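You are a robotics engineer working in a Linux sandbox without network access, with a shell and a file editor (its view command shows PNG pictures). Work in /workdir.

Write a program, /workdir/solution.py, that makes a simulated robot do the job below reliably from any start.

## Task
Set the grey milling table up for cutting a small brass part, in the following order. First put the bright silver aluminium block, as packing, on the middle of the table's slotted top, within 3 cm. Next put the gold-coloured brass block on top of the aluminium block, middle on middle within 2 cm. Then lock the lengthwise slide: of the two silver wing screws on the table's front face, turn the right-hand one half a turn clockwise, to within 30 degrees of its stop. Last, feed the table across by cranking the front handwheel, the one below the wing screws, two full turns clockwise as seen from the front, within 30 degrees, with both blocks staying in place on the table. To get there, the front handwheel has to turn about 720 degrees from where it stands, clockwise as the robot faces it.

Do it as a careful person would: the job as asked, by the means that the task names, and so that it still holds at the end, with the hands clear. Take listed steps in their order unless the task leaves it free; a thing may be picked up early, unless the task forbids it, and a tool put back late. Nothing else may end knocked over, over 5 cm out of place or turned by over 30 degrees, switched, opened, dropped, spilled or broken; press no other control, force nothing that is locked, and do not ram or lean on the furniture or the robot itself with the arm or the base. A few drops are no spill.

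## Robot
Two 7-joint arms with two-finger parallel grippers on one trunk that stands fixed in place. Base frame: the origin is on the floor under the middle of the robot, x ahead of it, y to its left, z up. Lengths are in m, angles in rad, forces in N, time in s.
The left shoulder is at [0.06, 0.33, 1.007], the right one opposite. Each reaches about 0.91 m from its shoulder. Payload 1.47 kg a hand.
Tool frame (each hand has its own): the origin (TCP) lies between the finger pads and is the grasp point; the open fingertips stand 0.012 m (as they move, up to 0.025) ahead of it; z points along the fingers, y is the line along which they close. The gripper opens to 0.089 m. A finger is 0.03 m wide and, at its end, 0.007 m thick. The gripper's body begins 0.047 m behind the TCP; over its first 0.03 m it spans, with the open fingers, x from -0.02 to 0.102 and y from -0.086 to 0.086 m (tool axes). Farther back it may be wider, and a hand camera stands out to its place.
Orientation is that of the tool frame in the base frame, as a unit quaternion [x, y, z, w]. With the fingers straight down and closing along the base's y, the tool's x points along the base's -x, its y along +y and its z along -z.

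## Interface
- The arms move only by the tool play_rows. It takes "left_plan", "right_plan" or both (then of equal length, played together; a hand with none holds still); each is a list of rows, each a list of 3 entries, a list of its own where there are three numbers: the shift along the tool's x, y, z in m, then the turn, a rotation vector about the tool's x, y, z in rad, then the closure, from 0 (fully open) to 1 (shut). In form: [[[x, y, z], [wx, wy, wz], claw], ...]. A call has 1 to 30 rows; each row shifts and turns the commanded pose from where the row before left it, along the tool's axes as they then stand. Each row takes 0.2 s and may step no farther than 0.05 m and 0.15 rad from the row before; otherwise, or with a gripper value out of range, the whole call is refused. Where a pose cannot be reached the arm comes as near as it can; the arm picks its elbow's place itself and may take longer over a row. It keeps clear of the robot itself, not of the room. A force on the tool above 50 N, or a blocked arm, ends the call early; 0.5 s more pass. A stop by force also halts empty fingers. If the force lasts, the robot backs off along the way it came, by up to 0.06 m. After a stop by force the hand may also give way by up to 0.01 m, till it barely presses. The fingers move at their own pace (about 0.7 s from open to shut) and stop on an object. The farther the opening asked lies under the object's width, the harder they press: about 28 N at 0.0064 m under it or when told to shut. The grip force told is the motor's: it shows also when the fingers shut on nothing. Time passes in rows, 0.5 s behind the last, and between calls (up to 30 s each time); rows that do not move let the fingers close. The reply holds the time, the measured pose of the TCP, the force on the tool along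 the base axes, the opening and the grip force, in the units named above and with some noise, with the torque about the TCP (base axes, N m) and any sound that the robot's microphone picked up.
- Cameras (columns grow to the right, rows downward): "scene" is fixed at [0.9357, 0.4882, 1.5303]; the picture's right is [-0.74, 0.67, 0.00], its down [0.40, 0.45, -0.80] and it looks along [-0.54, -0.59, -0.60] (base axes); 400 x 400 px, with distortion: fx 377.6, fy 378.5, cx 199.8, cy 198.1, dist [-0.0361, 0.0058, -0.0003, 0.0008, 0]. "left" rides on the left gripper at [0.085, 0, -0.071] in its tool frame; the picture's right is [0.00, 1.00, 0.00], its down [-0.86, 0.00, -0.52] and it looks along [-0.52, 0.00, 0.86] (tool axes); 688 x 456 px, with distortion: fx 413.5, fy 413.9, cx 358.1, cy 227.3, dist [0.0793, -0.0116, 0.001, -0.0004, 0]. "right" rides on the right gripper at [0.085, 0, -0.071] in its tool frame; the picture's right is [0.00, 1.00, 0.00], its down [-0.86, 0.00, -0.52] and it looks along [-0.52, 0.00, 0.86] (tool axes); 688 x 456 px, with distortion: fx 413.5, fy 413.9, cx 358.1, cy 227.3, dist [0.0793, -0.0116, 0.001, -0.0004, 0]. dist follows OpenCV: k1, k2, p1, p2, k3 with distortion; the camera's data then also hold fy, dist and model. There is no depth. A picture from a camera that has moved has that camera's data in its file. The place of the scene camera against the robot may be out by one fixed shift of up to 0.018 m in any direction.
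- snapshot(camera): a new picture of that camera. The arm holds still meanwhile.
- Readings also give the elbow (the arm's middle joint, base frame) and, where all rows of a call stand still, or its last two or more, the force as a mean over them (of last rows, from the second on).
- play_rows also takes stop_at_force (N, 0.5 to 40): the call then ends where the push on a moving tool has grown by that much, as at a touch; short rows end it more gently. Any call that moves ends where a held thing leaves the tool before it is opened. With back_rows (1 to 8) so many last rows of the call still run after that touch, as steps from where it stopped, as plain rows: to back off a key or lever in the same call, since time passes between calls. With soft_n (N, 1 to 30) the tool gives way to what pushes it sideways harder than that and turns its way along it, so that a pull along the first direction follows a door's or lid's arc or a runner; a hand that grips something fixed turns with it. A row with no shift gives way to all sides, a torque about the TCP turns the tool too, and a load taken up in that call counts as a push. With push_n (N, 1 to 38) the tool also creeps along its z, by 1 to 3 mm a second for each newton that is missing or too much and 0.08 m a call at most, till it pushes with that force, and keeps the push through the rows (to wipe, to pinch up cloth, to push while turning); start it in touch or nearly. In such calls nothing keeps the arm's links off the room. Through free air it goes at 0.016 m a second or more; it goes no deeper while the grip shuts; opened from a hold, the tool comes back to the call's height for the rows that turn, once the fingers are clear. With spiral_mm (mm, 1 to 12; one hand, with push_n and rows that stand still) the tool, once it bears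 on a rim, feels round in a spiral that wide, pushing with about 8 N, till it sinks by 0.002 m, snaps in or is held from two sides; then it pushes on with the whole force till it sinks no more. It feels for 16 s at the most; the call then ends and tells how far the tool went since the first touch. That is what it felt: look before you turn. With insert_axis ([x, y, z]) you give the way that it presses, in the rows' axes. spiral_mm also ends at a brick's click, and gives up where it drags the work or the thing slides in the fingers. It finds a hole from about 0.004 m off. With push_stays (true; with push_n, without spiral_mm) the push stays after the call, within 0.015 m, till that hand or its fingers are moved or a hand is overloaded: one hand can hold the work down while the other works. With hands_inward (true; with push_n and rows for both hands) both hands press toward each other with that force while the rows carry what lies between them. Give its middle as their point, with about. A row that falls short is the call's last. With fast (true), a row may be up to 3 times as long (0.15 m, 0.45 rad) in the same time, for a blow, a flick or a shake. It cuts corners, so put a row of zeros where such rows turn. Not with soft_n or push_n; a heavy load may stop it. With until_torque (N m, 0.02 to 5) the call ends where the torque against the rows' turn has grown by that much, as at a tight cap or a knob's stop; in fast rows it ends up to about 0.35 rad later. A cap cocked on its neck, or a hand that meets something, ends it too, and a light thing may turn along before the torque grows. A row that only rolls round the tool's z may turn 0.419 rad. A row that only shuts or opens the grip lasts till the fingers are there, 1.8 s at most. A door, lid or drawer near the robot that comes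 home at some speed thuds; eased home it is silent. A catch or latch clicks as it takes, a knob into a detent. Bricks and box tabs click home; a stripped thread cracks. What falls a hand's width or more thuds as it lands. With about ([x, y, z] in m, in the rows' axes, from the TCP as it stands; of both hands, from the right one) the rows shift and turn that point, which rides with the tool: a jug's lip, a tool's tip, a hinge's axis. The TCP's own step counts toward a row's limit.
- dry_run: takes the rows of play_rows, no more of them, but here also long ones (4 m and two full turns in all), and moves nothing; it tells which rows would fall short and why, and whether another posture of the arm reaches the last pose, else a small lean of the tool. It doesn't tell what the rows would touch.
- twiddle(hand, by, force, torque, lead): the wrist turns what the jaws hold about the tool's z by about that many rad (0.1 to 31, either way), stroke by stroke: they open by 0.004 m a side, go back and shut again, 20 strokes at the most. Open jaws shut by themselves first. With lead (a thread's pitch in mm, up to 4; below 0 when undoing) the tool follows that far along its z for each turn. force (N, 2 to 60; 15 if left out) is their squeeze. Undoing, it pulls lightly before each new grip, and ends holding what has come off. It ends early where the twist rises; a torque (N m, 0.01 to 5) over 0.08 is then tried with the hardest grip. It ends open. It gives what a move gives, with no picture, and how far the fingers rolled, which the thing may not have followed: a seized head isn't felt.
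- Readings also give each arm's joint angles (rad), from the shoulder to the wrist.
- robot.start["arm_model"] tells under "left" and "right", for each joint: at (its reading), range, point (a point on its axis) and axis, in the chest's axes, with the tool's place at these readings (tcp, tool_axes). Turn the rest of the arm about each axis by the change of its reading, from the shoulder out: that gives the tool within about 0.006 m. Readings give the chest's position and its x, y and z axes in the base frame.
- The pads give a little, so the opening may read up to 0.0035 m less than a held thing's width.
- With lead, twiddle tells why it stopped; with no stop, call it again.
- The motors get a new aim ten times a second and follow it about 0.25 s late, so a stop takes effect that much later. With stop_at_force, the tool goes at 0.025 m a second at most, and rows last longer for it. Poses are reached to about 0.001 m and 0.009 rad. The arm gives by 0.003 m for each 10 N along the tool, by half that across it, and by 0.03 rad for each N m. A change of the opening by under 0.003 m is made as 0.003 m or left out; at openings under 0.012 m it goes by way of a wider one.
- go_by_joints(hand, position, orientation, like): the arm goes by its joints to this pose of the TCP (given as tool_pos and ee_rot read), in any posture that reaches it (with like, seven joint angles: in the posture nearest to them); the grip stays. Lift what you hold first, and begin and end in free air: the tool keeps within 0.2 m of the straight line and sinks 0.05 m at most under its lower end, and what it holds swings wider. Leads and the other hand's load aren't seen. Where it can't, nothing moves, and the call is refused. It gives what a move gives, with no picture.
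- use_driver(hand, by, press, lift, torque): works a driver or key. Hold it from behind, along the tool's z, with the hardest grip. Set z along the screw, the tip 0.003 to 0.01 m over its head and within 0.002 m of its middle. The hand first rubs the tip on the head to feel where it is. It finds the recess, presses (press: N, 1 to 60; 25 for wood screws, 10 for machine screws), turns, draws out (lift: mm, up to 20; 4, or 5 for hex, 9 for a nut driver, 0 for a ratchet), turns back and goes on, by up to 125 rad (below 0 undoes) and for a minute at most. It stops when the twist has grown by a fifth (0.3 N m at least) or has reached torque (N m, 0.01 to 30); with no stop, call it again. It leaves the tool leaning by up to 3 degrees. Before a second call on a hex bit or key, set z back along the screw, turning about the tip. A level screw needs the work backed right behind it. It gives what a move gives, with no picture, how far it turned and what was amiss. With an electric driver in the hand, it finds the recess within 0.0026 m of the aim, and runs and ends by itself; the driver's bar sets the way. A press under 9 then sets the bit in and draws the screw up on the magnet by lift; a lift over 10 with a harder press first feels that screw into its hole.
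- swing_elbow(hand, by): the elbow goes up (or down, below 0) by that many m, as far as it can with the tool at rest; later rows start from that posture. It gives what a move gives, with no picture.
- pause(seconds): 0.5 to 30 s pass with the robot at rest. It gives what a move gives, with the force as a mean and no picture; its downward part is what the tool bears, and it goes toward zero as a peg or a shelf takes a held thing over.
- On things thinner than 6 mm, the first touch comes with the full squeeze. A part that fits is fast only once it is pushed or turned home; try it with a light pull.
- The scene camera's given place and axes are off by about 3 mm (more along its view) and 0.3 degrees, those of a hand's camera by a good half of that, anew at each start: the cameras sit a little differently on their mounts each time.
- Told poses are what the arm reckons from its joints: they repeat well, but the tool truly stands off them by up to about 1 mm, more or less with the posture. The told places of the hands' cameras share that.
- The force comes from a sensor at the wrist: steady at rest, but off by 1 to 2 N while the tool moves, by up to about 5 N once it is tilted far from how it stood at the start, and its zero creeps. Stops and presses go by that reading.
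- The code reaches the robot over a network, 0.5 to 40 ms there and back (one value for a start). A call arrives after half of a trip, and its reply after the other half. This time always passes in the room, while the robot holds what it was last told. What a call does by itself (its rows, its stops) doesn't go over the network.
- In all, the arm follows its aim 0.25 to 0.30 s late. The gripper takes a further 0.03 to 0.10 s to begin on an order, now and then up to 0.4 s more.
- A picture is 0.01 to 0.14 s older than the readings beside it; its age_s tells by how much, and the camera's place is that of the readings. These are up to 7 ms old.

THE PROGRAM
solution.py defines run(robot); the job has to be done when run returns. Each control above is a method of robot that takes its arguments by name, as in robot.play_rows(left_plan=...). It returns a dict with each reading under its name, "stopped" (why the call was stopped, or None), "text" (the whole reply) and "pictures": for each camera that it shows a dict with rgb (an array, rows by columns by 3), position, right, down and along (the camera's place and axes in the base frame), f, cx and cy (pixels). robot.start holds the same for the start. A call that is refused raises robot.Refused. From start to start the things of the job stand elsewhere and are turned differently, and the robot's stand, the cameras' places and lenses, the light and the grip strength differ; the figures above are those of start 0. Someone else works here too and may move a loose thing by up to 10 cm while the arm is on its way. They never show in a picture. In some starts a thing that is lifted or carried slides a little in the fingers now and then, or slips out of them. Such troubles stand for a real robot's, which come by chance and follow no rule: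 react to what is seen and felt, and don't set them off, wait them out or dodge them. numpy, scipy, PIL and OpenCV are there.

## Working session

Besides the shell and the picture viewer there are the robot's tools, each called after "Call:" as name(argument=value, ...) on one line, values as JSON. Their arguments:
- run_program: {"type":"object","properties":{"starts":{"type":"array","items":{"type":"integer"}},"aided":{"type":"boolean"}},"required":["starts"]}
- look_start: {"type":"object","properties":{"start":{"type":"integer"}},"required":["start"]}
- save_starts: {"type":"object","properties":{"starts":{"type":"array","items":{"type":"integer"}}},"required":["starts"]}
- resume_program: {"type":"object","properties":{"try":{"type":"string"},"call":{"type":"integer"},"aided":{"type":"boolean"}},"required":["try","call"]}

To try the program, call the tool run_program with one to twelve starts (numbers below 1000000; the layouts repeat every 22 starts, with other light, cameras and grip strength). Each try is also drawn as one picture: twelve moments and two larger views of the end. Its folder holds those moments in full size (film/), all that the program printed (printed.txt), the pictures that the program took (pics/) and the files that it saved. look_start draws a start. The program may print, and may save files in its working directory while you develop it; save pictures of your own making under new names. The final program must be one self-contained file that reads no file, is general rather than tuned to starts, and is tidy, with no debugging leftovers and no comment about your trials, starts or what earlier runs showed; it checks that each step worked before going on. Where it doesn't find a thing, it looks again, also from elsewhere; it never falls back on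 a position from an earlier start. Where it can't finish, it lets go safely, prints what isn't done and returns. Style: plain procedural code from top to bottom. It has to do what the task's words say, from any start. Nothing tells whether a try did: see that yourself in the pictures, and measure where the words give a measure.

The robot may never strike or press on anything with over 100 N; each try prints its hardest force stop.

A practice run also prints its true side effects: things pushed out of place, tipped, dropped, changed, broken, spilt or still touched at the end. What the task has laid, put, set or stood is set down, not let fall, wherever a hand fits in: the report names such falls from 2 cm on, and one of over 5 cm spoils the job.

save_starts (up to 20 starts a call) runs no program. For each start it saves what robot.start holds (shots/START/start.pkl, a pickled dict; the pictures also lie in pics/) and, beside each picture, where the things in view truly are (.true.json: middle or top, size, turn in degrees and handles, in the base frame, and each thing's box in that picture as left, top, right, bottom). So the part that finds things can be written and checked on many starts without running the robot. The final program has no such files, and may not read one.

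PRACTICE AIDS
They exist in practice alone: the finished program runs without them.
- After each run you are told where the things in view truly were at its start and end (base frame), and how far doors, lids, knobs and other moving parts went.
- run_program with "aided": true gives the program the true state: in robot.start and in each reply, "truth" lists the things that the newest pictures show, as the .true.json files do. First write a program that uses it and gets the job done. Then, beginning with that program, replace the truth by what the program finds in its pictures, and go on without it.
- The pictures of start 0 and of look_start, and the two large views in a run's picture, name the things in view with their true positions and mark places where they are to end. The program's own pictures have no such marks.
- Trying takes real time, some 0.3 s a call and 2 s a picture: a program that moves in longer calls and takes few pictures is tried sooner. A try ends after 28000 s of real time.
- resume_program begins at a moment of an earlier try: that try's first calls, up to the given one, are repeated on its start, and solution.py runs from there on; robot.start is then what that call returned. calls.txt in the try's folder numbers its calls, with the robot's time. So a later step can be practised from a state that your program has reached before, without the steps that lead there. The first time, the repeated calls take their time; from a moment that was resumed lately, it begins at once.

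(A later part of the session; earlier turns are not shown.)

Call:
run_program(starts=[1004,1005,1006,1007,1008,1009,1010,1011,1012,1013,1015,1017])

```text
start 1004: the program ran to its end; ended at 228 s after 133 calls; force stops 0; side effects: none; picture: runs/023_start1004/film.png
truly, at the start (base frame, m): aluminium block middle [0.506, -0.167, 0.895], turned 156.0 degrees; slotted table top top [0.715, 0.047, 1.012], turned -90.0 degrees; brass block middle [0.51, -0.06, 0.892], turned -90.0 degrees; right wing screw middle [0.614, 0.009, 0.981], turned to 0.0 degrees (shut 0.0, open 180.0); front handwheel middle [0.547, 0.061, 0.946], turned to -0.1 degrees (shut 0.0, open 360.0); front handwheel grip middle [0.504, 0.092, 0.934], turned to 0.0 degrees (shut 0.0, open 360.0); left wing screw middle [0.614, 0.1, 0.981], turned to 0.0 degrees (shut 0.0, open 180.0); steel bush middle [0.51, -0.26, 0.895], turned -90.0 degrees; end handwheel middle [0.714, -0.228, 0.989], turned to 0.0 degrees (shut 0.0, open 360.0); long board middle [0.638, 0.004, 0.897], turned -90.0 degrees; nylon offcut middle [0.531, 0.392, 0.881], turned -65.0 degrees; slotted table middle [0.715, 0.039, 0.995], slid to -0.0 (shut -0.095, open 0.115); saddle middle [0.714, 0.055, 0.966], slid to -0.0 (shut -0.025, open 0.075); flange nut middle [0.62, 0.348, 0.895], turned -70.0 degrees; long bolt's clamp plate middle [0.63, 0.351, 0.898], slid to 0.0315 (shut 0.0, open 0.076); digital caliper middle [0.561, 0.403, 0.884], turned -156.0 degrees
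truly, at the end (base frame, m): aluminium block middle [0.72, 0.048, 1.027], turned 120.0 degrees; slotted table top top [0.72, 0.048, 1.012], turned -90.0 degrees; brass block middle [0.721, 0.048, 1.055], turned -35.0 degrees; right wing screw middle [0.619, 0.01, 0.981], turned to 164.3 degrees (shut 0.0, open 180.0); front handwheel middle [0.547, 0.062, 0.946], turned to 719.3 degrees (shut 0.0, open 360.0); small engine muffler middle [0.515, -0.482, 0.903], turned -118.0 degrees; flange nut middle [0.539, 0.45, 0.89], turned 77.0 degrees; short clamp bolt middle [0.543, 0.466, 0.891], turned 77.0 degrees; short bolt's clamp plate middle [0.56, 0.481, 0.892], slid to 0.011 (shut 0.0, open 0.066); digital caliper middle [0.561, 0.403, 0.884], turned -156.0 degrees; steel bush middle [0.51, -0.26, 0.895], turned -90.0 degrees; long clamp bolt middle [0.627, 0.35, 0.896], turned -70.0 degrees; caliper slider middle [0.636, 0.425, 0.889], slid to 0.0 (shut 0.0, open 0.15); large brass washer middle [0.621, 0.544, 0.881], turned -90.0 degrees; small plastic bag middle [0.606, 0.591, 0.883]
truly, parts that move: right wing screw turns from 0 (shut) to 180 (open) degrees: 0 at the start, 0 to 164.3 on the way, 164.3 at the end; front handwheel turns from 0 (shut) to 360 (open) degrees: -0.1 at the start, -0.1 to 719.3 on the way, 719.3 at the end; front handwheel grip turns from 0 (shut) to 360 (open) degrees: 0 at the start, 0 to 720.2 on the way, 720.2 at the end; left wing screw turns from 0 (shut) to 180 (open) degrees: 0 at the start, 0 to 0 on the way, 0 at the end; end handwheel turns from 0 (shut) to 360 (open) degrees: 0 at the start, 0 to 0.1 on the way, 0.1 at the end; slotted table slides from -95 (shut) to 115 (open) mm: -0 at the start, -0 to -0 on the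 way, -0 at the end; saddle slides from -25 (shut) to 75 (open) mm: -0 at the start, -0 to 6 on the way, 6 at the end; long bolt's clamp plate slides from 0 (shut) to 76 (open) mm: 31.5 at the start, 31.5 to 32.5 on the way, 32.5 at the end
Blocks stacked: aluminium 1 mm off the table's middle, brass 1 mm off the aluminium's.
Right wing screw turned by 165 degrees.
Front wheel turned by 720 degrees.
Blocks stacked: aluminium 1 mm off the table's middle, brass 0 mm off the aluminium's.

start 1005: the program ran to its end; ended at 218 s after 134 calls; force stops 0; side effects: none; picture: runs/023_start1005/film.png
truly, at the start (base frame, m): aluminium block middle [0.51, -0.15, 0.895], turned -90.0 degrees; slotted table top top [0.715, 0.047, 1.012], turned -90.0 degrees; brass block middle [0.532, -0.069, 0.892], turned -90.0 degrees; right wing screw middle [0.614, 0.009, 0.981], turned to 0.0 degrees (shut 0.0, open 180.0); front handwheel middle [0.547, 0.061, 0.946], turned to -0.1 degrees (shut 0.0, open 360.0); steel bush middle [0.51, -0.26, 0.895], turned -90.0 degrees; front handwheel grip middle [0.504, 0.092, 0.934], turned to 0.0 degrees (shut 0.0, open 360.0); left wing screw middle [0.614, 0.1, 0.981], turned to 0.0 degrees (shut 0.0, open 180.0); end handwheel middle [0.715, -0.228, 0.989], turned to 0.0 degrees (shut 0.0, open 360.0)
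truly, at the end (base frame, m): aluminium block middle [0.72, 0.048, 1.027], turned -60.0 degrees; slotted table top top [0.72, 0.048, 1.012], turned -90.0 degrees; brass block middle [0.719, 0.048, 1.054], turned -35.0 degrees; right wing screw middle [0.619, 0.01, 0.981], turned to 162.2 degrees (shut 0.0, open 180.0); front handwheel middle [0.547, 0.062, 0.946], turned to 719.1 degrees (shut 0.0, open 360.0); small engine muffler middle [0.515, -0.482, 0.903], turned -118.0 degrees; flange nut middle [0.539, 0.45, 0.89], turned 77.0 degrees; short clamp bolt middle [0.542, 0.466, 0.891], turned 77.0 degrees; short bolt's clamp plate middle [0.56, 0.482, 0.892], slid to 0.011 (shut 0.0, open 0.066); digital caliper middle [0.561, 0.403, 0.884], turned -156.0 degrees; steel bush middle [0.51, -0.26, 0.895], turned -90.0 degrees; caliper slider middle [0.636, 0.425, 0.889], slid to 0.0 (shut 0.0, open 0.15); large brass washer middle [0.621, 0.544, 0.881], turned -90.0 degrees; small plastic bag middle [0.606, 0.591, 0.883]
truly, parts that move: right wing screw turns from 0 (shut) to 180 (open) degrees: 0 at the start, 0 to 162.2 on the way, 162.2 at the end; front handwheel turns from 0 (shut) to 360 (open) degrees: -0.1 at the start, -0.1 to 719.1 on the way, 719.1 at the end; front handwheel grip turns from 0 (shut) to 360 (open) degrees: 0 at the start, 0 to 722.6 on the way, 722.6 at the end; left wing screw turns from 0 (shut) to 180 (open) degrees: 0 at the start, 0 to 0 on the way, 0 at the end; end handwheel turns from 0 (shut) to 360 (open) degrees: 0 at the start, 0 to 0.1 on the way, 0.1 at the end; short bolt's clamp plate slides from 0 (shut) to 66 (open) mm: 11 at the start, 11 to 11 on the way, 11 at the end; long bolt's clamp plate slides from 0 (shut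) to 76 (open) mm: 31.5 at the start, 31.5 to 32.7 on the way, 32.7 at the end; caliper slider slides from 0 (shut) to 150 (open) mm: 0 at the start, 0 to 0 on the way, 0 at the end
Blocks stacked: aluminium 1 mm off the table's middle, brass 1 mm off the aluminium's.
Right wing screw turned by 164 degrees.
Front wheel turned by 718 degrees.
Blocks stacked: aluminium 1 mm off the table's middle, brass 1 mm off the aluminium's.

start 1006: the program ran to its end; ended at 220 s after 137 calls; force stops 0; side effects: none; picture: runs/023_start1006/film.png
truly, at the start (base frame, m): aluminium block middle [0.498, -0.082, 0.895], turned -145.0 degrees; slotted table top top [0.715, 0.097, 1.012], turned -90.0 degrees; brass block middle [0.495, -0.017, 0.892], turned -90.0 degrees; right wing screw middle [0.614, 0.059, 0.981], turned to 0.0 degrees (shut 0.0, open 180.0); front handwheel middle [0.547, 0.111, 0.946], turned to -0.1 degrees (shut 0.0, open 360.0); front handwheel grip middle [0.504, 0.142, 0.934], turned to 0.0 degrees (shut 0.0, open 360.0); left wing screw middle [0.614, 0.15, 0.981], turned to 0.0 degrees (shut 0.0, open 180.0); steel bush middle [0.51, -0.21, 0.895], turned -90.0 degrees
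truly, at the end (base frame, m): aluminium block middle [0.721, 0.098, 1.027], turned -146.0 degrees; slotted table top top [0.72, 0.097, 1.012], turned -90.0 degrees; brass block middle [0.72, 0.098, 1.054], turned -31.0 degrees; right wing screw middle [0.619, 0.059, 0.981], turned to 164.8 degrees (shut 0.0, open 180.0); front handwheel middle [0.547, 0.111, 0.946], turned to 716.8 degrees (shut 0.0, open 360.0); small engine muffler middle [0.515, -0.432, 0.903], turned -118.0 degrees; digital caliper middle [0.561, 0.453, 0.884], turned -156.0 degrees; long clamp bolt middle [0.627, 0.4, 0.896], turned -70.0 degrees; front handwheel grip middle [0.504, 0.141, 0.932], turned to 715.1 degrees (shut 0.0, open 360.0); steel bush middle [0.51, -0.21, 0.895], turned -90.0 degrees; left wing screw middle [0.619, 0.15, 0.981], turned to 0.0 degrees (shut 0.0, open 180.0)
truly, parts that move: right wing screw turns from 0 (shut) to 180 (open) degrees: 0 at the start, 0 to 164.8 on the way, 164.8 at the end; front handwheel turns from 0 (shut) to 360 (open) degrees: -0.1 at the start, -0.8 to 716.8 on the way, 716.8 at the end; front handwheel grip turns from 0 (shut) to 360 (open) degrees: 0 at the start, -2 to 715.1 on the way, 715.1 at the end; left wing screw turns from 0 (shut) to 180 (open) degrees: 0 at the start, 0 to 0 on the way, 0 at the end; short bolt's clamp plate slides from 0 (shut) to 66 (open) mm: 11 at the start, 11 to 11 on the way, 11 at the end; long bolt's clamp plate slides from 0 (shut) to 76 (open) mm: 31.5 at the start, 31.5 to 32.9 on the way, 32.9 at the end; caliper slider slides from 0 (shut) to 150 (open) mm: 0 at the start, 0 to 0 on the way, 0 at the end; end handwheel turns from 0 (shut) to 360 (open) degrees: 0 at the start, 0 to 0.1 on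 the way, 0.1 at the end
Blocks stacked: aluminium 2 mm off the table's middle, brass 1 mm off the aluminium's.
Right wing screw turned by 165 degrees.
Front wheel turned by 717 degrees.
Blocks stacked: aluminium 1 mm off the table's middle, brass 1 mm off the aluminium's.

start 1007: the program ran to its end; ended at 99 s after 60 calls; force stops 0; side effects: none; picture: runs/023_start1007/film.png
truly, at the start (base frame, m): aluminium block middle [0.551, -0.098, 0.895], turned -60.0 degrees; slotted table top top [0.765, 0.097, 1.012], turned -90.0 degrees; brass block middle [0.554, -0.021, 0.892], turned -90.0 degrees; right wing screw middle [0.664, 0.059, 0.981], turned to 0.0 degrees (shut 0.0, open 180.0); front handwheel middle [0.597, 0.111, 0.946], turned to -0.1 degrees (shut 0.0, open 360.0); steel bush middle [0.56, -0.21, 0.895], turned -90.0 degrees; front handwheel grip middle [0.554, 0.142, 0.934], turned to 0.0 degrees (shut 0.0, open 360.0); left wing screw middle [0.664, 0.15, 0.981], turned to 0.0 degrees (shut 0.0, open 180.0)
truly, at the end (base frame, m): aluminium block middle [0.763, 0.097, 1.027], turned -59.0 degrees; slotted table top top [0.765, 0.097, 1.012], turned -90.0 degrees; brass block middle [0.757, 0.09, 1.055], turned -34.0 degrees; right wing screw middle [0.664, 0.059, 0.981], turned to 0.0 degrees (shut 0.0, open 180.0); front handwheel middle [0.597, 0.111, 0.946], turned to -0.1 degrees (shut 0.0, open 360.0); slotted table middle [0.765, 0.089, 0.995], slid to -0.0 (shut -0.095, open 0.115); saddle middle [0.764, 0.105, 0.966], slid to -0.0 (shut -0.025, open 0.075); left wing screw middle [0.664, 0.15, 0.981], turned to 0.0 degrees (shut 0.0, open 180.0); cross slide table middle [0.743, 0.105,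 0.94], turned -90.0 degrees; long board middle [0.688, 0.054, 0.897], turned -90.0 degrees; mitred board middle [0.776, 0.132, 0.897], turned -90.0 degrees; end handwheel middle [0.765, -0.178, 0.989], turned to 0.0 degrees (shut 0.0, open 360.0); front handwheel grip middle [0.554, 0.142, 0.934], turned to 0.0 degrees (shut 0.0, open 360.0); nylon offcut middle [0.581, 0.442, 0.881], turned -65.0 degrees; flange nut middle [0.589, 0.5, 0.89], turned 77.0 degrees; flange yoke middle [1.043, 0.203, 0.955], turned to -0.0 degrees (shut -25.0, open 25.0)
truly, parts that move: right wing screw turns from 0 (shut) to 180 (open) degrees: 0 at the start, 0 to 0 on the way, 0 at the end; front handwheel turns from 0 (shut) to 360 (open) degrees: -0.1 at the start, -0.1 to -0.1 on the way, -0.1 at the end; front handwheel grip turns from 0 (shut) to 360 (open) degrees: 0 at the start, 0 to 0 on the way, 0 at the end; left wing screw turns from 0 (shut) to 180 (open) degrees: 0 at the start, 0 to 0 on the way, 0 at the end; short bolt's clamp plate slides from 0 (shut) to 66 (open) mm: 11 at the start, 11 to 11 on the way, 11 at the end; long bolt's clamp plate slides from 0 (shut) to 76 (open) mm: 31.5 at the start, 31.5 to 31.6 on the way, 31.6 at the end; end handwheel turns from 0 (shut) to 360 (open) degrees: 0 at the start, 0 to 0 on the way, 0 at the end; slotted table slides from -95 (shut) to 115 (open) mm: -0 at the start, -0 to -0 on the way, -0 at the end
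Stopped: a block could neither be carried to its place nor put back. Not done: stack the blocks, lock the slide, feed the table across, check the blocks.

start 1008: the program ran to its end; ended at 230 s after 137 calls; force stops 0; side effects: none; picture: runs/023_start1008/film.png
truly, at the start (base frame, m): aluminium block middle [0.509, -0.212, 0.895], turned -115.0 degrees; slotted table top top [0.715, -0.003, 1.012], turned -90.0 degrees; brass block middle [0.526, -0.107, 0.892], turned -90.0 degrees; right wing screw middle [0.613, -0.041, 0.981], turned to 0.0 degrees (shut 0.0, open 180.0); front handwheel middle [0.547, 0.011, 0.946], turned to -0.1 degrees (shut 0.0, open 360.0); front handwheel grip middle [0.504, 0.042, 0.934], turned to 0.0 degrees (shut 0.0, open 360.0); left wing screw middle [0.614, 0.05, 0.981], turned to 0.0 degrees (shut 0.0, open 180.0); slotted table middle [0.715, -0.011, 0.995], slid to -0.0 (shut -0.095, open 0.115); steel bush middle [0.51, -0.31, 0.895], turned -90.0 degrees; saddle middle [0.714, 0.005, 0.966], slid to -0.0 (shut -0.025, open 0.075); nylon offcut middle [0.531, 0.342, 0.881], turned -65.0 degrees; long board middle [0.637, -0.046, 0.897], turned -90.0 degrees; cross slide table middle [0.693, 0.005, 0.94], turned -90.0 degrees; flange nut middle [0.62, 0.298, 0.895], turned -70.0 degrees
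truly, at the end (base frame, m): aluminium block middle [0.72, -0.003, 1.027], turned -64.0 degrees; slotted table top top [0.72, -0.003, 1.012], turned -90.0 degrees; brass block middle [0.723, -0.001, 1.054], turned -39.0 degrees; right wing screw middle [0.619, -0.04, 0.981], turned to 164.5 degrees (shut 0.0, open 180.0); front handwheel middle [0.547, 0.012, 0.946], turned to 715.5 degrees (shut 0.0, open 360.0); small engine muffler middle [0.515, -0.532, 0.903], turned -118.0 degrees; flange nut middle [0.539, 0.4, 0.89], turned 77.0 degrees; short clamp bolt middle [0.543, 0.416, 0.891], turned 77.0 degrees; short bolt's clamp plate middle [0.56, 0.431, 0.892], slid to 0.011 (shut 0.0, open 0.066); steel bush middle [0.51, -0.31, 0.895], turned -90.0 degrees; digital caliper middle [0.561, 0.353, 0.884], turned -156.0 degrees; small plastic bag middle [0.606, 0.541, 0.883]; caliper slider middle [0.636, 0.375, 0.889], slid to 0.0 (shut 0.0, open 0.15); large brass washer middle [0.621, 0.494, 0.881], turned -90.0 degrees; long clamp bolt middle [0.627, 0.3, 0.896], turned -70.0 degrees; pink grinding wheel middle [0.671, 0.579, 0.94], turned to -0.0 degrees (shut 0.0, open 360.0)
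truly, parts that move: right wing screw turns from 0 (shut) to 180 (open) degrees: 0 at the start, 0 to 164.5 on the way, 164.5 at the end; front handwheel turns from 0 (shut) to 360 (open) degrees: -0.1 at the start, -0.1 to 715.5 on the way, 715.5 at the end; front handwheel grip turns from 0 (shut) to 360 (open) degrees: 0 at the start, 0 to 717.9 on the way, 717.9 at the end; left wing screw turns from 0 (shut) to 180 (open) degrees: 0 at the start, 0 to 0 on the way, 0 at the end; slotted table slides from -95 (shut) to 115 (open) mm: -0 at the start, -0 to -0 on the way, -0 at the end; saddle slides from -25 (shut) to 75 (open) mm: -0 at the start, -0 to 6 on the way, 6 at the end; short bolt's clamp plate slides from 0 (shut) to 66 (open) mm: 11 at the start, 11 to 11 on the way, 11 at the end; caliper zero key slides from 0 (shut) to 1 (open) mm: -0 at the start, -0 to -0 on the way, -0 at the end
Blocks stacked: aluminium 1 mm off the table's middle, brass 2 mm off the aluminium's.
Right wing screw turned by 164 degrees.
Front wheel turned by 715 degrees.
Blocks stacked: aluminium 1 mm off the table's middle, brass 2 mm off the aluminium's.

start 1009: the program ran to its end; ended at 219 s after 135 calls; force stops 0; side effects: none; picture: runs/023_start1009/film.png
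truly, at the start (base frame, m): aluminium block middle [0.51, -0.1, 0.895], turned -90.0 degrees; slotted table top top [0.715, 0.097, 1.012], turned -90.0 degrees; brass block middle [0.503, -0.014, 0.892], turned -90.0 degrees; right wing screw middle [0.614, 0.059, 0.981], turned to 0.0 degrees (shut 0.0, open 180.0); front handwheel middle [0.547, 0.111, 0.946], turned to -0.1 degrees (shut 0.0, open 360.0); front handwheel grip middle [0.504, 0.142, 0.934], turned to 0.0 degrees (shut 0.0, open 360.0); left wing screw middle [0.614, 0.15, 0.981], turned to 0.0 degrees (shut 0.0, open 180.0); steel bush middle [0.51, -0.21, 0.895], turned -90.0 degrees; end handwheel middle [0.715, -0.178, 0.989], turned to 0.0 degrees (shut 0.0, open 360.0); slotted table middle [0.715, 0.089, 0.995], slid to -0.0 (shut -0.095, open 0.115)
truly, at the end (base frame, m): aluminium block middle [0.721, 0.096, 1.027], turned -57.0 degrees; slotted table top top [0.721, 0.097, 1.012], turned -90.0 degrees; brass block middle [0.721, 0.096, 1.054], turned -32.0 degrees; right wing screw middle [0.619, 0.059, 0.981], turned to 165.1 degrees (shut 0.0, open 180.0); front handwheel middle [0.547, 0.111, 0.946], turned to 719.7 degrees (shut 0.0, open 360.0); small engine muffler middle [0.515, -0.432, 0.903], turned -118.0 degrees; flange nut middle [0.539, 0.5, 0.89], turned 77.0 degrees; short clamp bolt middle [0.543, 0.516, 0.891], turned 77.0 degrees; digital caliper middle [0.561, 0.453, 0.884], turned -156.0 degrees; short bolt's clamp plate middle [0.56, 0.531, 0.892], slid to 0.011 (shut 0.0, open 0.066); front handwheel grip middle [0.504, 0.142, 0.934], turned to 719.1 degrees (shut 0.0, open 360.0); steel bush middle [0.51, -0.21, 0.895], turned -90.0 degrees; left wing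 screw middle [0.62, 0.15, 0.981], turned to 0.0 degrees (shut 0.0, open 180.0)
truly, parts that move: right wing screw turns from 0 (shut) to 180 (open) degrees: 0 at the start, 0 to 165.1 on the way, 165.1 at the end; front handwheel turns from 0 (shut) to 360 (open) degrees: -0.1 at the start, -0.1 to 719.7 on the way, 719.7 at the end; front handwheel grip turns from 0 (shut) to 360 (open) degrees: 0 at the start, 0 to 719.1 on the way, 719.1 at the end; left wing screw turns from 0 (shut) to 180 (open) degrees: 0 at the start, 0 to 0 on the way, 0 at the end; end handwheel turns from 0 (shut) to 360 (open) degrees: 0 at the start, 0 to 0.1 on the way, 0.1 at the end; slotted table slides from -95 (shut) to 115 (open) mm: -0 at the start, -0 to -0 on the way, -0 at the end; short bolt's clamp plate slides from 0 (shut) to 66 (open) mm: 11 at the start, 11 to 11 on the way, 11 at the end; long bolt's clamp plate slides from 0 (shut) to 76 (open) mm: 31.5 at the start, 31.5 to 32.7 on the way, 32.7 at the end
Blocks stacked: aluminium 1 mm off the table's middle, brass 0 mm off the aluminium's.
Right wing screw turned by 165 degrees.
Front wheel turned by 719 degrees.
Blocks stacked: aluminium 1 mm off the table's middle, brass 1 mm off the aluminium's.

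start 1010: the program ran to its end; ended at 227 s after 135 calls; force stops 0; side effects: none; picture: runs/023_start1010/film.png
truly, at the start (base frame, m): aluminium block middle [0.551, -0.168, 0.895], turned -10.0 degrees; slotted table top top [0.715, 0.047, 1.012], turned -90.0 degrees; brass block middle [0.533, -0.067, 0.892], turned -90.0 degrees; right wing screw middle [0.614, 0.009, 0.981], turned to 0.0 degrees (shut 0.0, open 180.0); front handwheel middle [0.547, 0.061, 0.946], turned to -0.1 degrees (shut 0.0, open 360.0); steel bush middle [0.51, -0.26, 0.895], turned -90.0 degrees; front handwheel grip middle [0.504, 0.092, 0.934], turned to 0.0 degrees (shut 0.0, open 360.0); left wing screw middle [0.614, 0.1, 0.981], turned to 0.0 degrees (shut 0.0, open 180.0); end handwheel middle [0.714, -0.228, 0.989], turned to 0.0 degrees (shut 0.0, open 360.0); long board middle [0.638, 0.004, 0.897], turned -90.0 degrees; slotted table middle [0.715, 0.039, 0.995], slid to -0.0 (shut -0.095, open 0.115)
truly, at the end (base frame, m): aluminium block middle [0.721, 0.047, 1.027], turned 30.0 degrees; slotted table top top [0.72, 0.047, 1.012], turned -90.0 degrees; brass block middle [0.721, 0.048, 1.054], turned -35.0 degrees; right wing screw middle [0.619, 0.01, 0.981], turned to 164.7 degrees (shut 0.0, open 180.0); front handwheel middle [0.547, 0.062, 0.946], turned to 717.6 degrees (shut 0.0, open 360.0); small engine muffler middle [0.515, -0.482, 0.903], turned -118.0 degrees; flange nut middle [0.539, 0.45, 0.89], turned 77.0 degrees; short clamp bolt middle [0.543, 0.466, 0.891], turned 77.0 degrees; short bolt's clamp plate middle [0.56, 0.481, 0.892], slid to 0.011 (shut 0.0, open 0.066); digital caliper middle [0.561, 0.403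, 0.884], turned -156.0 degrees; steel bush middle [0.51, -0.26, 0.895], turned -90.0 degrees; large brass washer middle [0.621, 0.544, 0.881], turned -90.0 degrees; small plastic bag middle [0.606, 0.591, 0.883]
truly, parts that move: right wing screw turns from 0 (shut) to 180 (open) degrees: 0 at the start, 0 to 164.7 on the way, 164.7 at the end; front handwheel turns from 0 (shut) to 360 (open) degrees: -0.1 at the start, -0.1 to 717.6 on the way, 717.6 at the end; front handwheel grip turns from 0 (shut) to 360 (open) degrees: 0 at the start, 0 to 718 on the way, 717.9 at the end; left wing screw turns from 0 (shut) to 180 (open) degrees: 0 at the start, 0 to 0 on the way, 0 at the end; end handwheel turns from 0 (shut) to 360 (open) degrees: 0 at the start, 0 to 0.1 on the way, 0.1 at the end; slotted table slides from -95 (shut) to 115 (open) mm: -0 at the start, -0 to -0 on the way, -0 at the end; short bolt's clamp plate slides from 0 (shut) to 66 (open) mm: 11 at the start, 11 to 11 on the way, 11 at the end; long bolt's clamp plate slides from 0 (shut) to 76 (open) mm: 31.5 at the start, 31.5 to 32.6 on the way, 32.6 at the end
Blocks stacked: aluminium 1 mm off the table's middle, brass 0 mm off the aluminium's.
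Right wing screw turned by 165 degrees.
Front wheel turned by 718 degrees.
Blocks stacked: aluminium 1 mm off the table's middle, brass 0 mm off the aluminium's.

start 1011: the program ran to its end; ended at 231 s after 136 calls; force stops 0; side effects: none; picture: runs/023_start1011/film.png
truly, at the start (base frame, m): aluminium block middle [0.536, -0.183, 0.895], turned -123.0 degrees; slotted table top top [0.715, -0.003, 1.012], turned -90.0 degrees; brass block middle [0.524, -0.108, 0.892], turned -90.0 degrees; right wing screw middle [0.613, -0.041, 0.981], turned to 0.0 degrees (shut 0.0, open 180.0); front handwheel middle [0.547, 0.011, 0.946], turned to -0.1 degrees (shut 0.0, open 360.0); front handwheel grip middle [0.504, 0.042, 0.934], turned to 0.0 degrees (shut 0.0, open 360.0); left wing screw middle [0.614, 0.05, 0.981], turned to 0.0 degrees (shut 0.0, open 180.0); steel bush middle [0.51, -0.31, 0.895], turned -90.0 degrees; nylon offcut middle [0.531, 0.342, 0.881], turned -65.0 degrees
truly, at the end (base frame, m): aluminium block middle [0.721, -0.002, 1.027], turned -63.0 degrees; slotted table top top [0.72, -0.003, 1.012], turned -90.0 degrees; brass block middle [0.72, -0.002, 1.054], turned -38.0 degrees; right wing screw middle [0.619, -0.041, 0.981], turned to 164.8 degrees (shut 0.0, open 180.0); front handwheel middle [0.547, 0.011, 0.946], turned to 720.7 degrees (shut 0.0, open 360.0); small engine muffler middle [0.515, -0.532, 0.903], turned -118.0 degrees; flange nut middle [0.539, 0.4, 0.89], turned 77.0 degrees; short clamp bolt middle [0.543, 0.416, 0.891], turned 77.0 degrees; short bolt's clamp plate middle [0.56, 0.431, 0.892], slid to 0.011 (shut 0.0, open 0.066); steel bush middle [0.51, -0.31, 0.895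], turned -90.0 degrees; digital caliper middle [0.561, 0.353, 0.884], turned -156.0 degrees; small plastic bag middle [0.606, 0.541, 0.883]; caliper slider middle [0.636, 0.375, 0.889], slid to 0.0 (shut 0.0, open 0.15); large brass washer middle [0.621, 0.494, 0.881], turned -90.0 degrees; pink grinding wheel middle [0.671, 0.579, 0.94], turned to -0.0 degrees (shut 0.0, open 360.0)
truly, parts that move: right wing screw turns from 0 (shut) to 180 (open) degrees: 0 at the start, 0 to 164.8 on the way, 164.8 at the end; front handwheel turns from 0 (shut) to 360 (open) degrees: -0.1 at the start, -0.2 to 720.7 on the way, 720.7 at the end; front handwheel grip turns from 0 (shut) to 360 (open) degrees: 0 at the start, -0.1 to 721.1 on the way, 720 at the end; left wing screw turns from 0 (shut) to 180 (open) degrees: 0 at the start, 0 to 0 on the way, 0 at the end; short bolt's clamp plate slides from 0 (shut) to 66 (open) mm: 11 at the start, 11 to 11 on the way, 11 at the end; caliper slider slides from 0 (shut) to 150 (open) mm: 0 at the start, 0 to 0 on the way, 0 at the end; slotted table slides from -95 (shut) to 115 (open) mm: -0 at the start, -0 to -0 on the way, -0 at the end; saddle slides from -25 (shut) to 75 (open) mm: -0 at the start, -0 to 6 on the way, 6 at the end
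Blocks stacked: aluminium 1 mm off the table's middle, brass 1 mm off the aluminium's.
Right wing screw turned by 165 degrees.
Front wheel turned by 720 degrees.
Blocks stacked: aluminium 1 mm off the table's middle, brass 2 mm off the aluminium's.

start 1012: the program ran to its end; ended at 234 s after 136 calls; force stops 0; side effects: none; picture: runs/023_start1012/film.png
truly, at the start (base frame, m): aluminium block middle [0.514, -0.139, 0.895], turned -71.0 degrees; slotted table top top [0.715, 0.047, 1.012], turned -90.0 degrees; brass block middle [0.491, -0.071, 0.892], turned -90.0 degrees; right wing screw middle [0.614, 0.009, 0.981], turned to 0.0 degrees (shut 0.0, open 180.0); front handwheel middle [0.547, 0.061, 0.946], turned to -0.1 degrees (shut 0.0, open 360.0); front handwheel grip middle [0.504, 0.092, 0.934], turned to 0.0 degrees (shut 0.0, open 360.0); left wing screw middle [0.614, 0.1, 0.981], turned to 0.0 degrees (shut 0.0, open 180.0); steel bush middle [0.51, -0.26, 0.895], turned -90.0 degrees; end handwheel middle [0.715, -0.228, 0.989], turned to 0.0 degrees (shut 0.0, open 360.0); slotted table middle [0.715, 0.039, 0.995], slid to -0.0 (shut -0.095, open 0.115)
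truly, at the end (base frame, m): aluminium block middle [0.72, 0.048, 1.027], turned -60.0 degrees; slotted table top top [0.72, 0.048, 1.012], turned -90.0 degrees; brass block middle [0.72, 0.048, 1.054], turned -35.0 degrees; right wing screw middle [0.619, 0.01, 0.981], turned to 160.2 degrees (shut 0.0, open 180.0); front handwheel middle [0.547, 0.062, 0.946], turned to 717.5 degrees (shut 0.0, open 360.0); small engine muffler middle [0.515, -0.482, 0.903], turned -118.0 degrees; short clamp bolt middle [0.542, 0.466, 0.891], turned 77.0 degrees; digital caliper middle [0.561, 0.403, 0.884], turned -156.0 degrees; steel bush middle [0.51, -0.26, 0.895], turned -90.0 degrees; flange nut middle [0.62, 0.348, 0.895], turned -70.0 degrees; long bolt's clamp plate middle [0.629, 0.351, 0.897], slid to 0.0326 (shut 0.0, open 0.076); long clamp bolt middle [0.627, 0.35, 0.896], turned -70.0 degrees
truly, parts that move: right wing screw turns from 0 (shut) to 180 (open) degrees: 0 at the start, 0 to 160.2 on the way, 160.2 at the end; front handwheel turns from 0 (shut) to 360 (open) degrees: -0.1 at the start, -0.2 to 717.5 on the way, 717.5 at the end; front handwheel grip turns from 0 (shut) to 360 (open) degrees: 0 at the start, 0 to 717.6 on the way, 717.6 at the end; left wing screw turns from 0 (shut) to 180 (open) degrees: 0 at the start, 0 to 0 on the way, 0 at the end; end handwheel turns from 0 (shut) to 360 (open) degrees: 0 at the start, 0 to 0.1 on the way, 0.1 at the end; slotted table slides from -95 (shut) to 115 (open) mm: -0 at the start, -0 to -0 on the way, -0 at the end; short bolt's clamp plate slides from 0 (shut) to 66 (open) mm: 11 at the start, 11 to 11 on the way, 11 at the end; long bolt's clamp plate slides from 0 (shut) to 76 (open) mm: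 31.5 at the start, 31.5 to 32.6 on the way, 32.6 at the end
Blocks stacked: aluminium 2 mm off the table's middle, brass 1 mm off the aluminium's.
Right wing screw turned by 160 degrees.
Front wheel turned by 718 degrees.
Blocks stacked: aluminium 2 mm off the table's middle, brass 0 mm off the aluminium's.

start 1013: the program ran to its end; ended at 259 s after 166 calls; force stops 0; side effects: none; picture: runs/023_start1013/film.png
truly, at the start (base frame, m): aluminium block middle [0.512, -0.165, 0.895], turned 113.0 degrees; slotted table top top [0.715, 0.047, 1.012], turned -90.0 degrees; brass block middle [0.494, -0.051, 0.892], turned -90.0 degrees; right wing screw middle [0.614, 0.009, 0.981], turned to 0.0 degrees (shut 0.0, open 180.0); front handwheel middle [0.547, 0.061, 0.946], turned to -0.1 degrees (shut 0.0, open 360.0); front handwheel grip middle [0.504, 0.092, 0.934], turned to 0.0 degrees (shut 0.0, open 360.0); left wing screw middle [0.614, 0.1, 0.981], turned to 0.0 degrees (shut 0.0, open 180.0); slotted table middle [0.715, 0.039, 0.995], slid to -0.0 (shut -0.095, open 0.115); saddle middle [0.714, 0.056, 0.966], slid to -0.0 (shut -0.025, open 0.075)
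truly, at the end (base frame, m): aluminium block middle [0.72, 0.047, 1.027], turned 120.0 degrees; slotted table top top [0.72, 0.048, 1.012], turned -90.0 degrees; brass block middle [0.719, 0.048, 1.055], turned -35.0 degrees; right wing screw middle [0.619, 0.01, 0.981], turned to 164.2 degrees (shut 0.0, open 180.0); front handwheel middle [0.547, 0.062, 0.946], turned to 721.8 degrees (shut 0.0, open 360.0); small engine muffler middle [0.515, -0.482, 0.903], turned -118.0 degrees; flange nut middle [0.539, 0.45, 0.89], turned 77.0 degrees; short clamp bolt middle [0.542, 0.466, 0.891], turned 77.0 degrees; short bolt's clamp plate middle [0.56, 0.482, 0.892], slid to 0.011 (shut 0.0, open 0.066); digital caliper middle [0.561, 0.403, 0.884], turned -156.0 degrees; steel bush middle [0.51, -0.26, 0.895], turned -90.0 degrees; caliper slider middle [0.636, 0.425, 0.889], slid to 0.0 (shut 0.0, open 0.15); large brass washer middle [0.621, 0.544, 0.881], turned -90.0 degrees; small plastic bag middle [0.606, 0.591, 0.883]
truly, parts that move: right wing screw turns from 0 (shut) to 180 (open) degrees: 0 at the start, 0 to 164.2 on the way, 164.2 at the end; front handwheel turns from 0 (shut) to 360 (open) degrees: -0.1 at the start, -0.1 to 721.8 on the way, 721.8 at the end; front handwheel grip turns from 0 (shut) to 360 (open) degrees: 0 at the start, -0.4 to 719.8 on the way, 719.8 at the end; left wing screw turns from 0 (shut) to 180 (open) degrees: 0 at the start, 0 to 0 on the way, 0 at the end; slotted table slides from -95 (shut) to 115 (open) mm: -0 at the start, -0 to -0 on the way, -0 at the end; saddle slides from -25 (shut) to 75 (open) mm: -0 at the start, -0 to 6 on the way, 6 at the end; short bolt's clamp plate slides from 0 (shut) to 66 (open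) mm: 11 at the start, 11 to 11 on the way, 11 at the end; caliper zero key slides from 0 (shut) to 1 (open) mm: -0 at the start, -0 to -0 on the way, -0 at the end
Blocks stacked: aluminium 1 mm off the table's middle, brass 1 mm off the aluminium's.
Right wing screw turned by 165 degrees.
Front wheel turned by 723 degrees.
Blocks stacked: aluminium 0 mm off the table's middle, brass 1 mm off the aluminium's.

start 1015: the program ran to its end; ended at 216 s after 133 calls; force stops 0; side effects: none; picture: runs/023_start1015/film.png
truly, at the start (base frame, m): aluminium block middle [0.51, -0.15, 0.895], turned -90.0 degrees; slotted table top top [0.715, 0.047, 1.012], turned -90.0 degrees; brass block middle [0.504, -0.046, 0.892], turned -90.0 degrees; right wing screw middle [0.614, 0.009, 0.981], turned to 0.0 degrees (shut 0.0, open 180.0); front handwheel middle [0.547, 0.061, 0.946], turned to -0.1 degrees (shut 0.0, open 360.0); steel bush middle [0.51, -0.26, 0.895], turned -90.0 degrees; front handwheel grip middle [0.504, 0.092, 0.934], turned to 0.0 degrees (shut 0.0, open 360.0); left wing screw middle [0.614, 0.1, 0.981], turned to 0.0 degrees (shut 0.0, open 180.0); end handwheel middle [0.715, -0.228, 0.989], turned to 0.0 degrees (shut 0.0, open 360.0)
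truly, at the end (base frame, m): aluminium block middle [0.721, 0.046, 1.027], turned -60.0 degrees; slotted table top top [0.72, 0.047, 1.012], turned -90.0 degrees; brass block middle [0.722, 0.049, 1.054], turned -35.0 degrees; right wing screw middle [0.619, 0.009, 0.981], turned to 164.9 degrees (shut 0.0, open 180.0); front handwheel middle [0.547, 0.061, 0.946], turned to 716.5 degrees (shut 0.0, open 360.0); small engine muffler middle [0.515, -0.482, 0.903], turned -118.0 degrees; flange nut middle [0.539, 0.45, 0.89], turned 77.0 degrees; short clamp bolt middle [0.542, 0.466, 0.891], turned 77.0 degrees; short bolt's clamp plate middle [0.56, 0.482, 0.892], slid to 0.011 (shut 0.0, open 0.066); digital caliper middle [0.561, 0.403, 0.884], turned -156.0 degrees; steel bush middle [0.51, -0.26, 0.895], turned -90.0 degrees; large brass washer middle [0.621, 0.544, 0.881], turned -90.0 degrees; small plastic bag middle [0.606, 0.591, 0.883]
truly, parts that move: right wing screw turns from 0 (shut) to 180 (open) degrees: 0 at the start, 0 to 164.9 on the way, 164.9 at the end; front handwheel turns from 0 (shut) to 360 (open) degrees: -0.1 at the start, -1.6 to 716.5 on the way, 716.5 at the end; front handwheel grip turns from 0 (shut) to 360 (open) degrees: 0 at the start, -3.6 to 714 on the way, 714 at the end; left wing screw turns from 0 (shut) to 180 (open) degrees: 0 at the start, 0 to 0 on the way, 0 at the end; end handwheel turns from 0 (shut) to 360 (open) degrees: 0 at the start, 0 to 0.1 on the way, 0.1 at the end; short bolt's clamp plate slides from 0 (shut) to 66 (open) mm: 11 at the start, 11 to 11 on the way, 11 at the end; long bolt's clamp plate slides from 0 (shut) to 76 (open) mm: 31.5 at the start, 31.5 to 32.9 on the way, 32.9 at the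 end; caliper slider slides from 0 (shut) to 150 (open) mm: 0 at the start, 0 to 0 on the way, 0 at the end
Blocks stacked: aluminium 2 mm off the table's middle, brass 3 mm off the aluminium's.
Right wing screw turned by 165 degrees.
Front wheel turned by 716 degrees.
Blocks stacked: aluminium 2 mm off the table's middle, brass 3 mm off the aluminium's.

start 1017: the program ran to its end; ended at 224 s after 134 calls; force stops 0; side effects: none; picture: runs/023_start1017/film.png
truly, at the start (base frame, m): aluminium block middle [0.56, -0.15, 0.895], turned -90.0 degrees; slotted table top top [0.765, 0.047, 1.012], turned -90.0 degrees; brass block middle [0.577, -0.04, 0.892], turned -90.0 degrees; right wing screw middle [0.664, 0.009, 0.981], turned to 0.0 degrees (shut 0.0, open 180.0); front handwheel middle [0.597, 0.061, 0.946], turned to -0.1 degrees (shut 0.0, open 360.0); front handwheel grip middle [0.554, 0.092, 0.934], turned to 0.0 degrees (shut 0.0, open 360.0); steel bush middle [0.56, -0.26, 0.895], turned -90.0 degrees; left wing screw middle [0.664, 0.1, 0.981], turned to 0.0 degrees (shut 0.0, open 180.0)
truly, at the end (base frame, m): aluminium block middle [0.771, 0.047, 1.027], turned -62.0 degrees; slotted table top top [0.77, 0.048, 1.012], turned -90.0 degrees; brass block middle [0.774, 0.053, 1.054], turned -37.0 degrees; right wing screw middle [0.669, 0.01, 0.981], turned to 165.1 degrees (shut 0.0, open 180.0); front handwheel middle [0.597, 0.062, 0.946], turned to 722.7 degrees (shut 0.0, open 360.0); small engine muffler middle [0.565, -0.482, 0.903], turned -118.0 degrees; flange nut middle [0.589, 0.45, 0.89], turned 77.0 degrees; short clamp bolt middle [0.593, 0.466, 0.891], turned 77.0 degrees; short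 bolt's clamp plate middle [0.61, 0.481, 0.892], slid to 0.011 (shut 0.0, open 0.066); steel bush middle [0.56, -0.26, 0.895], turned -90.0 degrees; digital caliper middle [0.611, 0.403, 0.884], turned -156.0 degrees
truly, parts that move: right wing screw turns from 0 (shut) to 180 (open) degrees: 0 at the start, 0 to 165.1 on the way, 165.1 at the end; front handwheel turns from 0 (shut) to 360 (open) degrees: -0.1 at the start, -0.1 to 722.7 on the way, 722.7 at the end; front handwheel grip turns from 0 (shut) to 360 (open) degrees: 0 at the start, 0 to 731.7 on the way, 731.7 at the end; left wing screw turns from 0 (shut) to 180 (open) degrees: 0 at the start, 0 to 0 on the way, 0 at the end; short bolt's clamp plate slides from 0 (shut) to 66 (open) mm: 11 at the start, 11 to 11 on the way, 11 at the end; end handwheel turns from 0 (shut) to 360 (open) degrees: 0 at the start, 0 to 0.1 on the way, 0.1 at the end; slotted table slides from -95 (shut) to 115 (open) mm: -0 at the start, -0 to -0 on the way, -0 at the end; saddle slides from -25 (shut) to 75 (open) mm: -0 at the start, -0 to 6 on the way, 6 at the end
Blocks stacked: aluminium 1 mm off the table's middle, brass 7 mm off the aluminium's.
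Right wing screw turned by 165 degrees.
Front wheel turned by 723 degrees.
Blocks stacked: aluminium 1 mm off the table's middle, brass 7 mm off the aluminium's.
```

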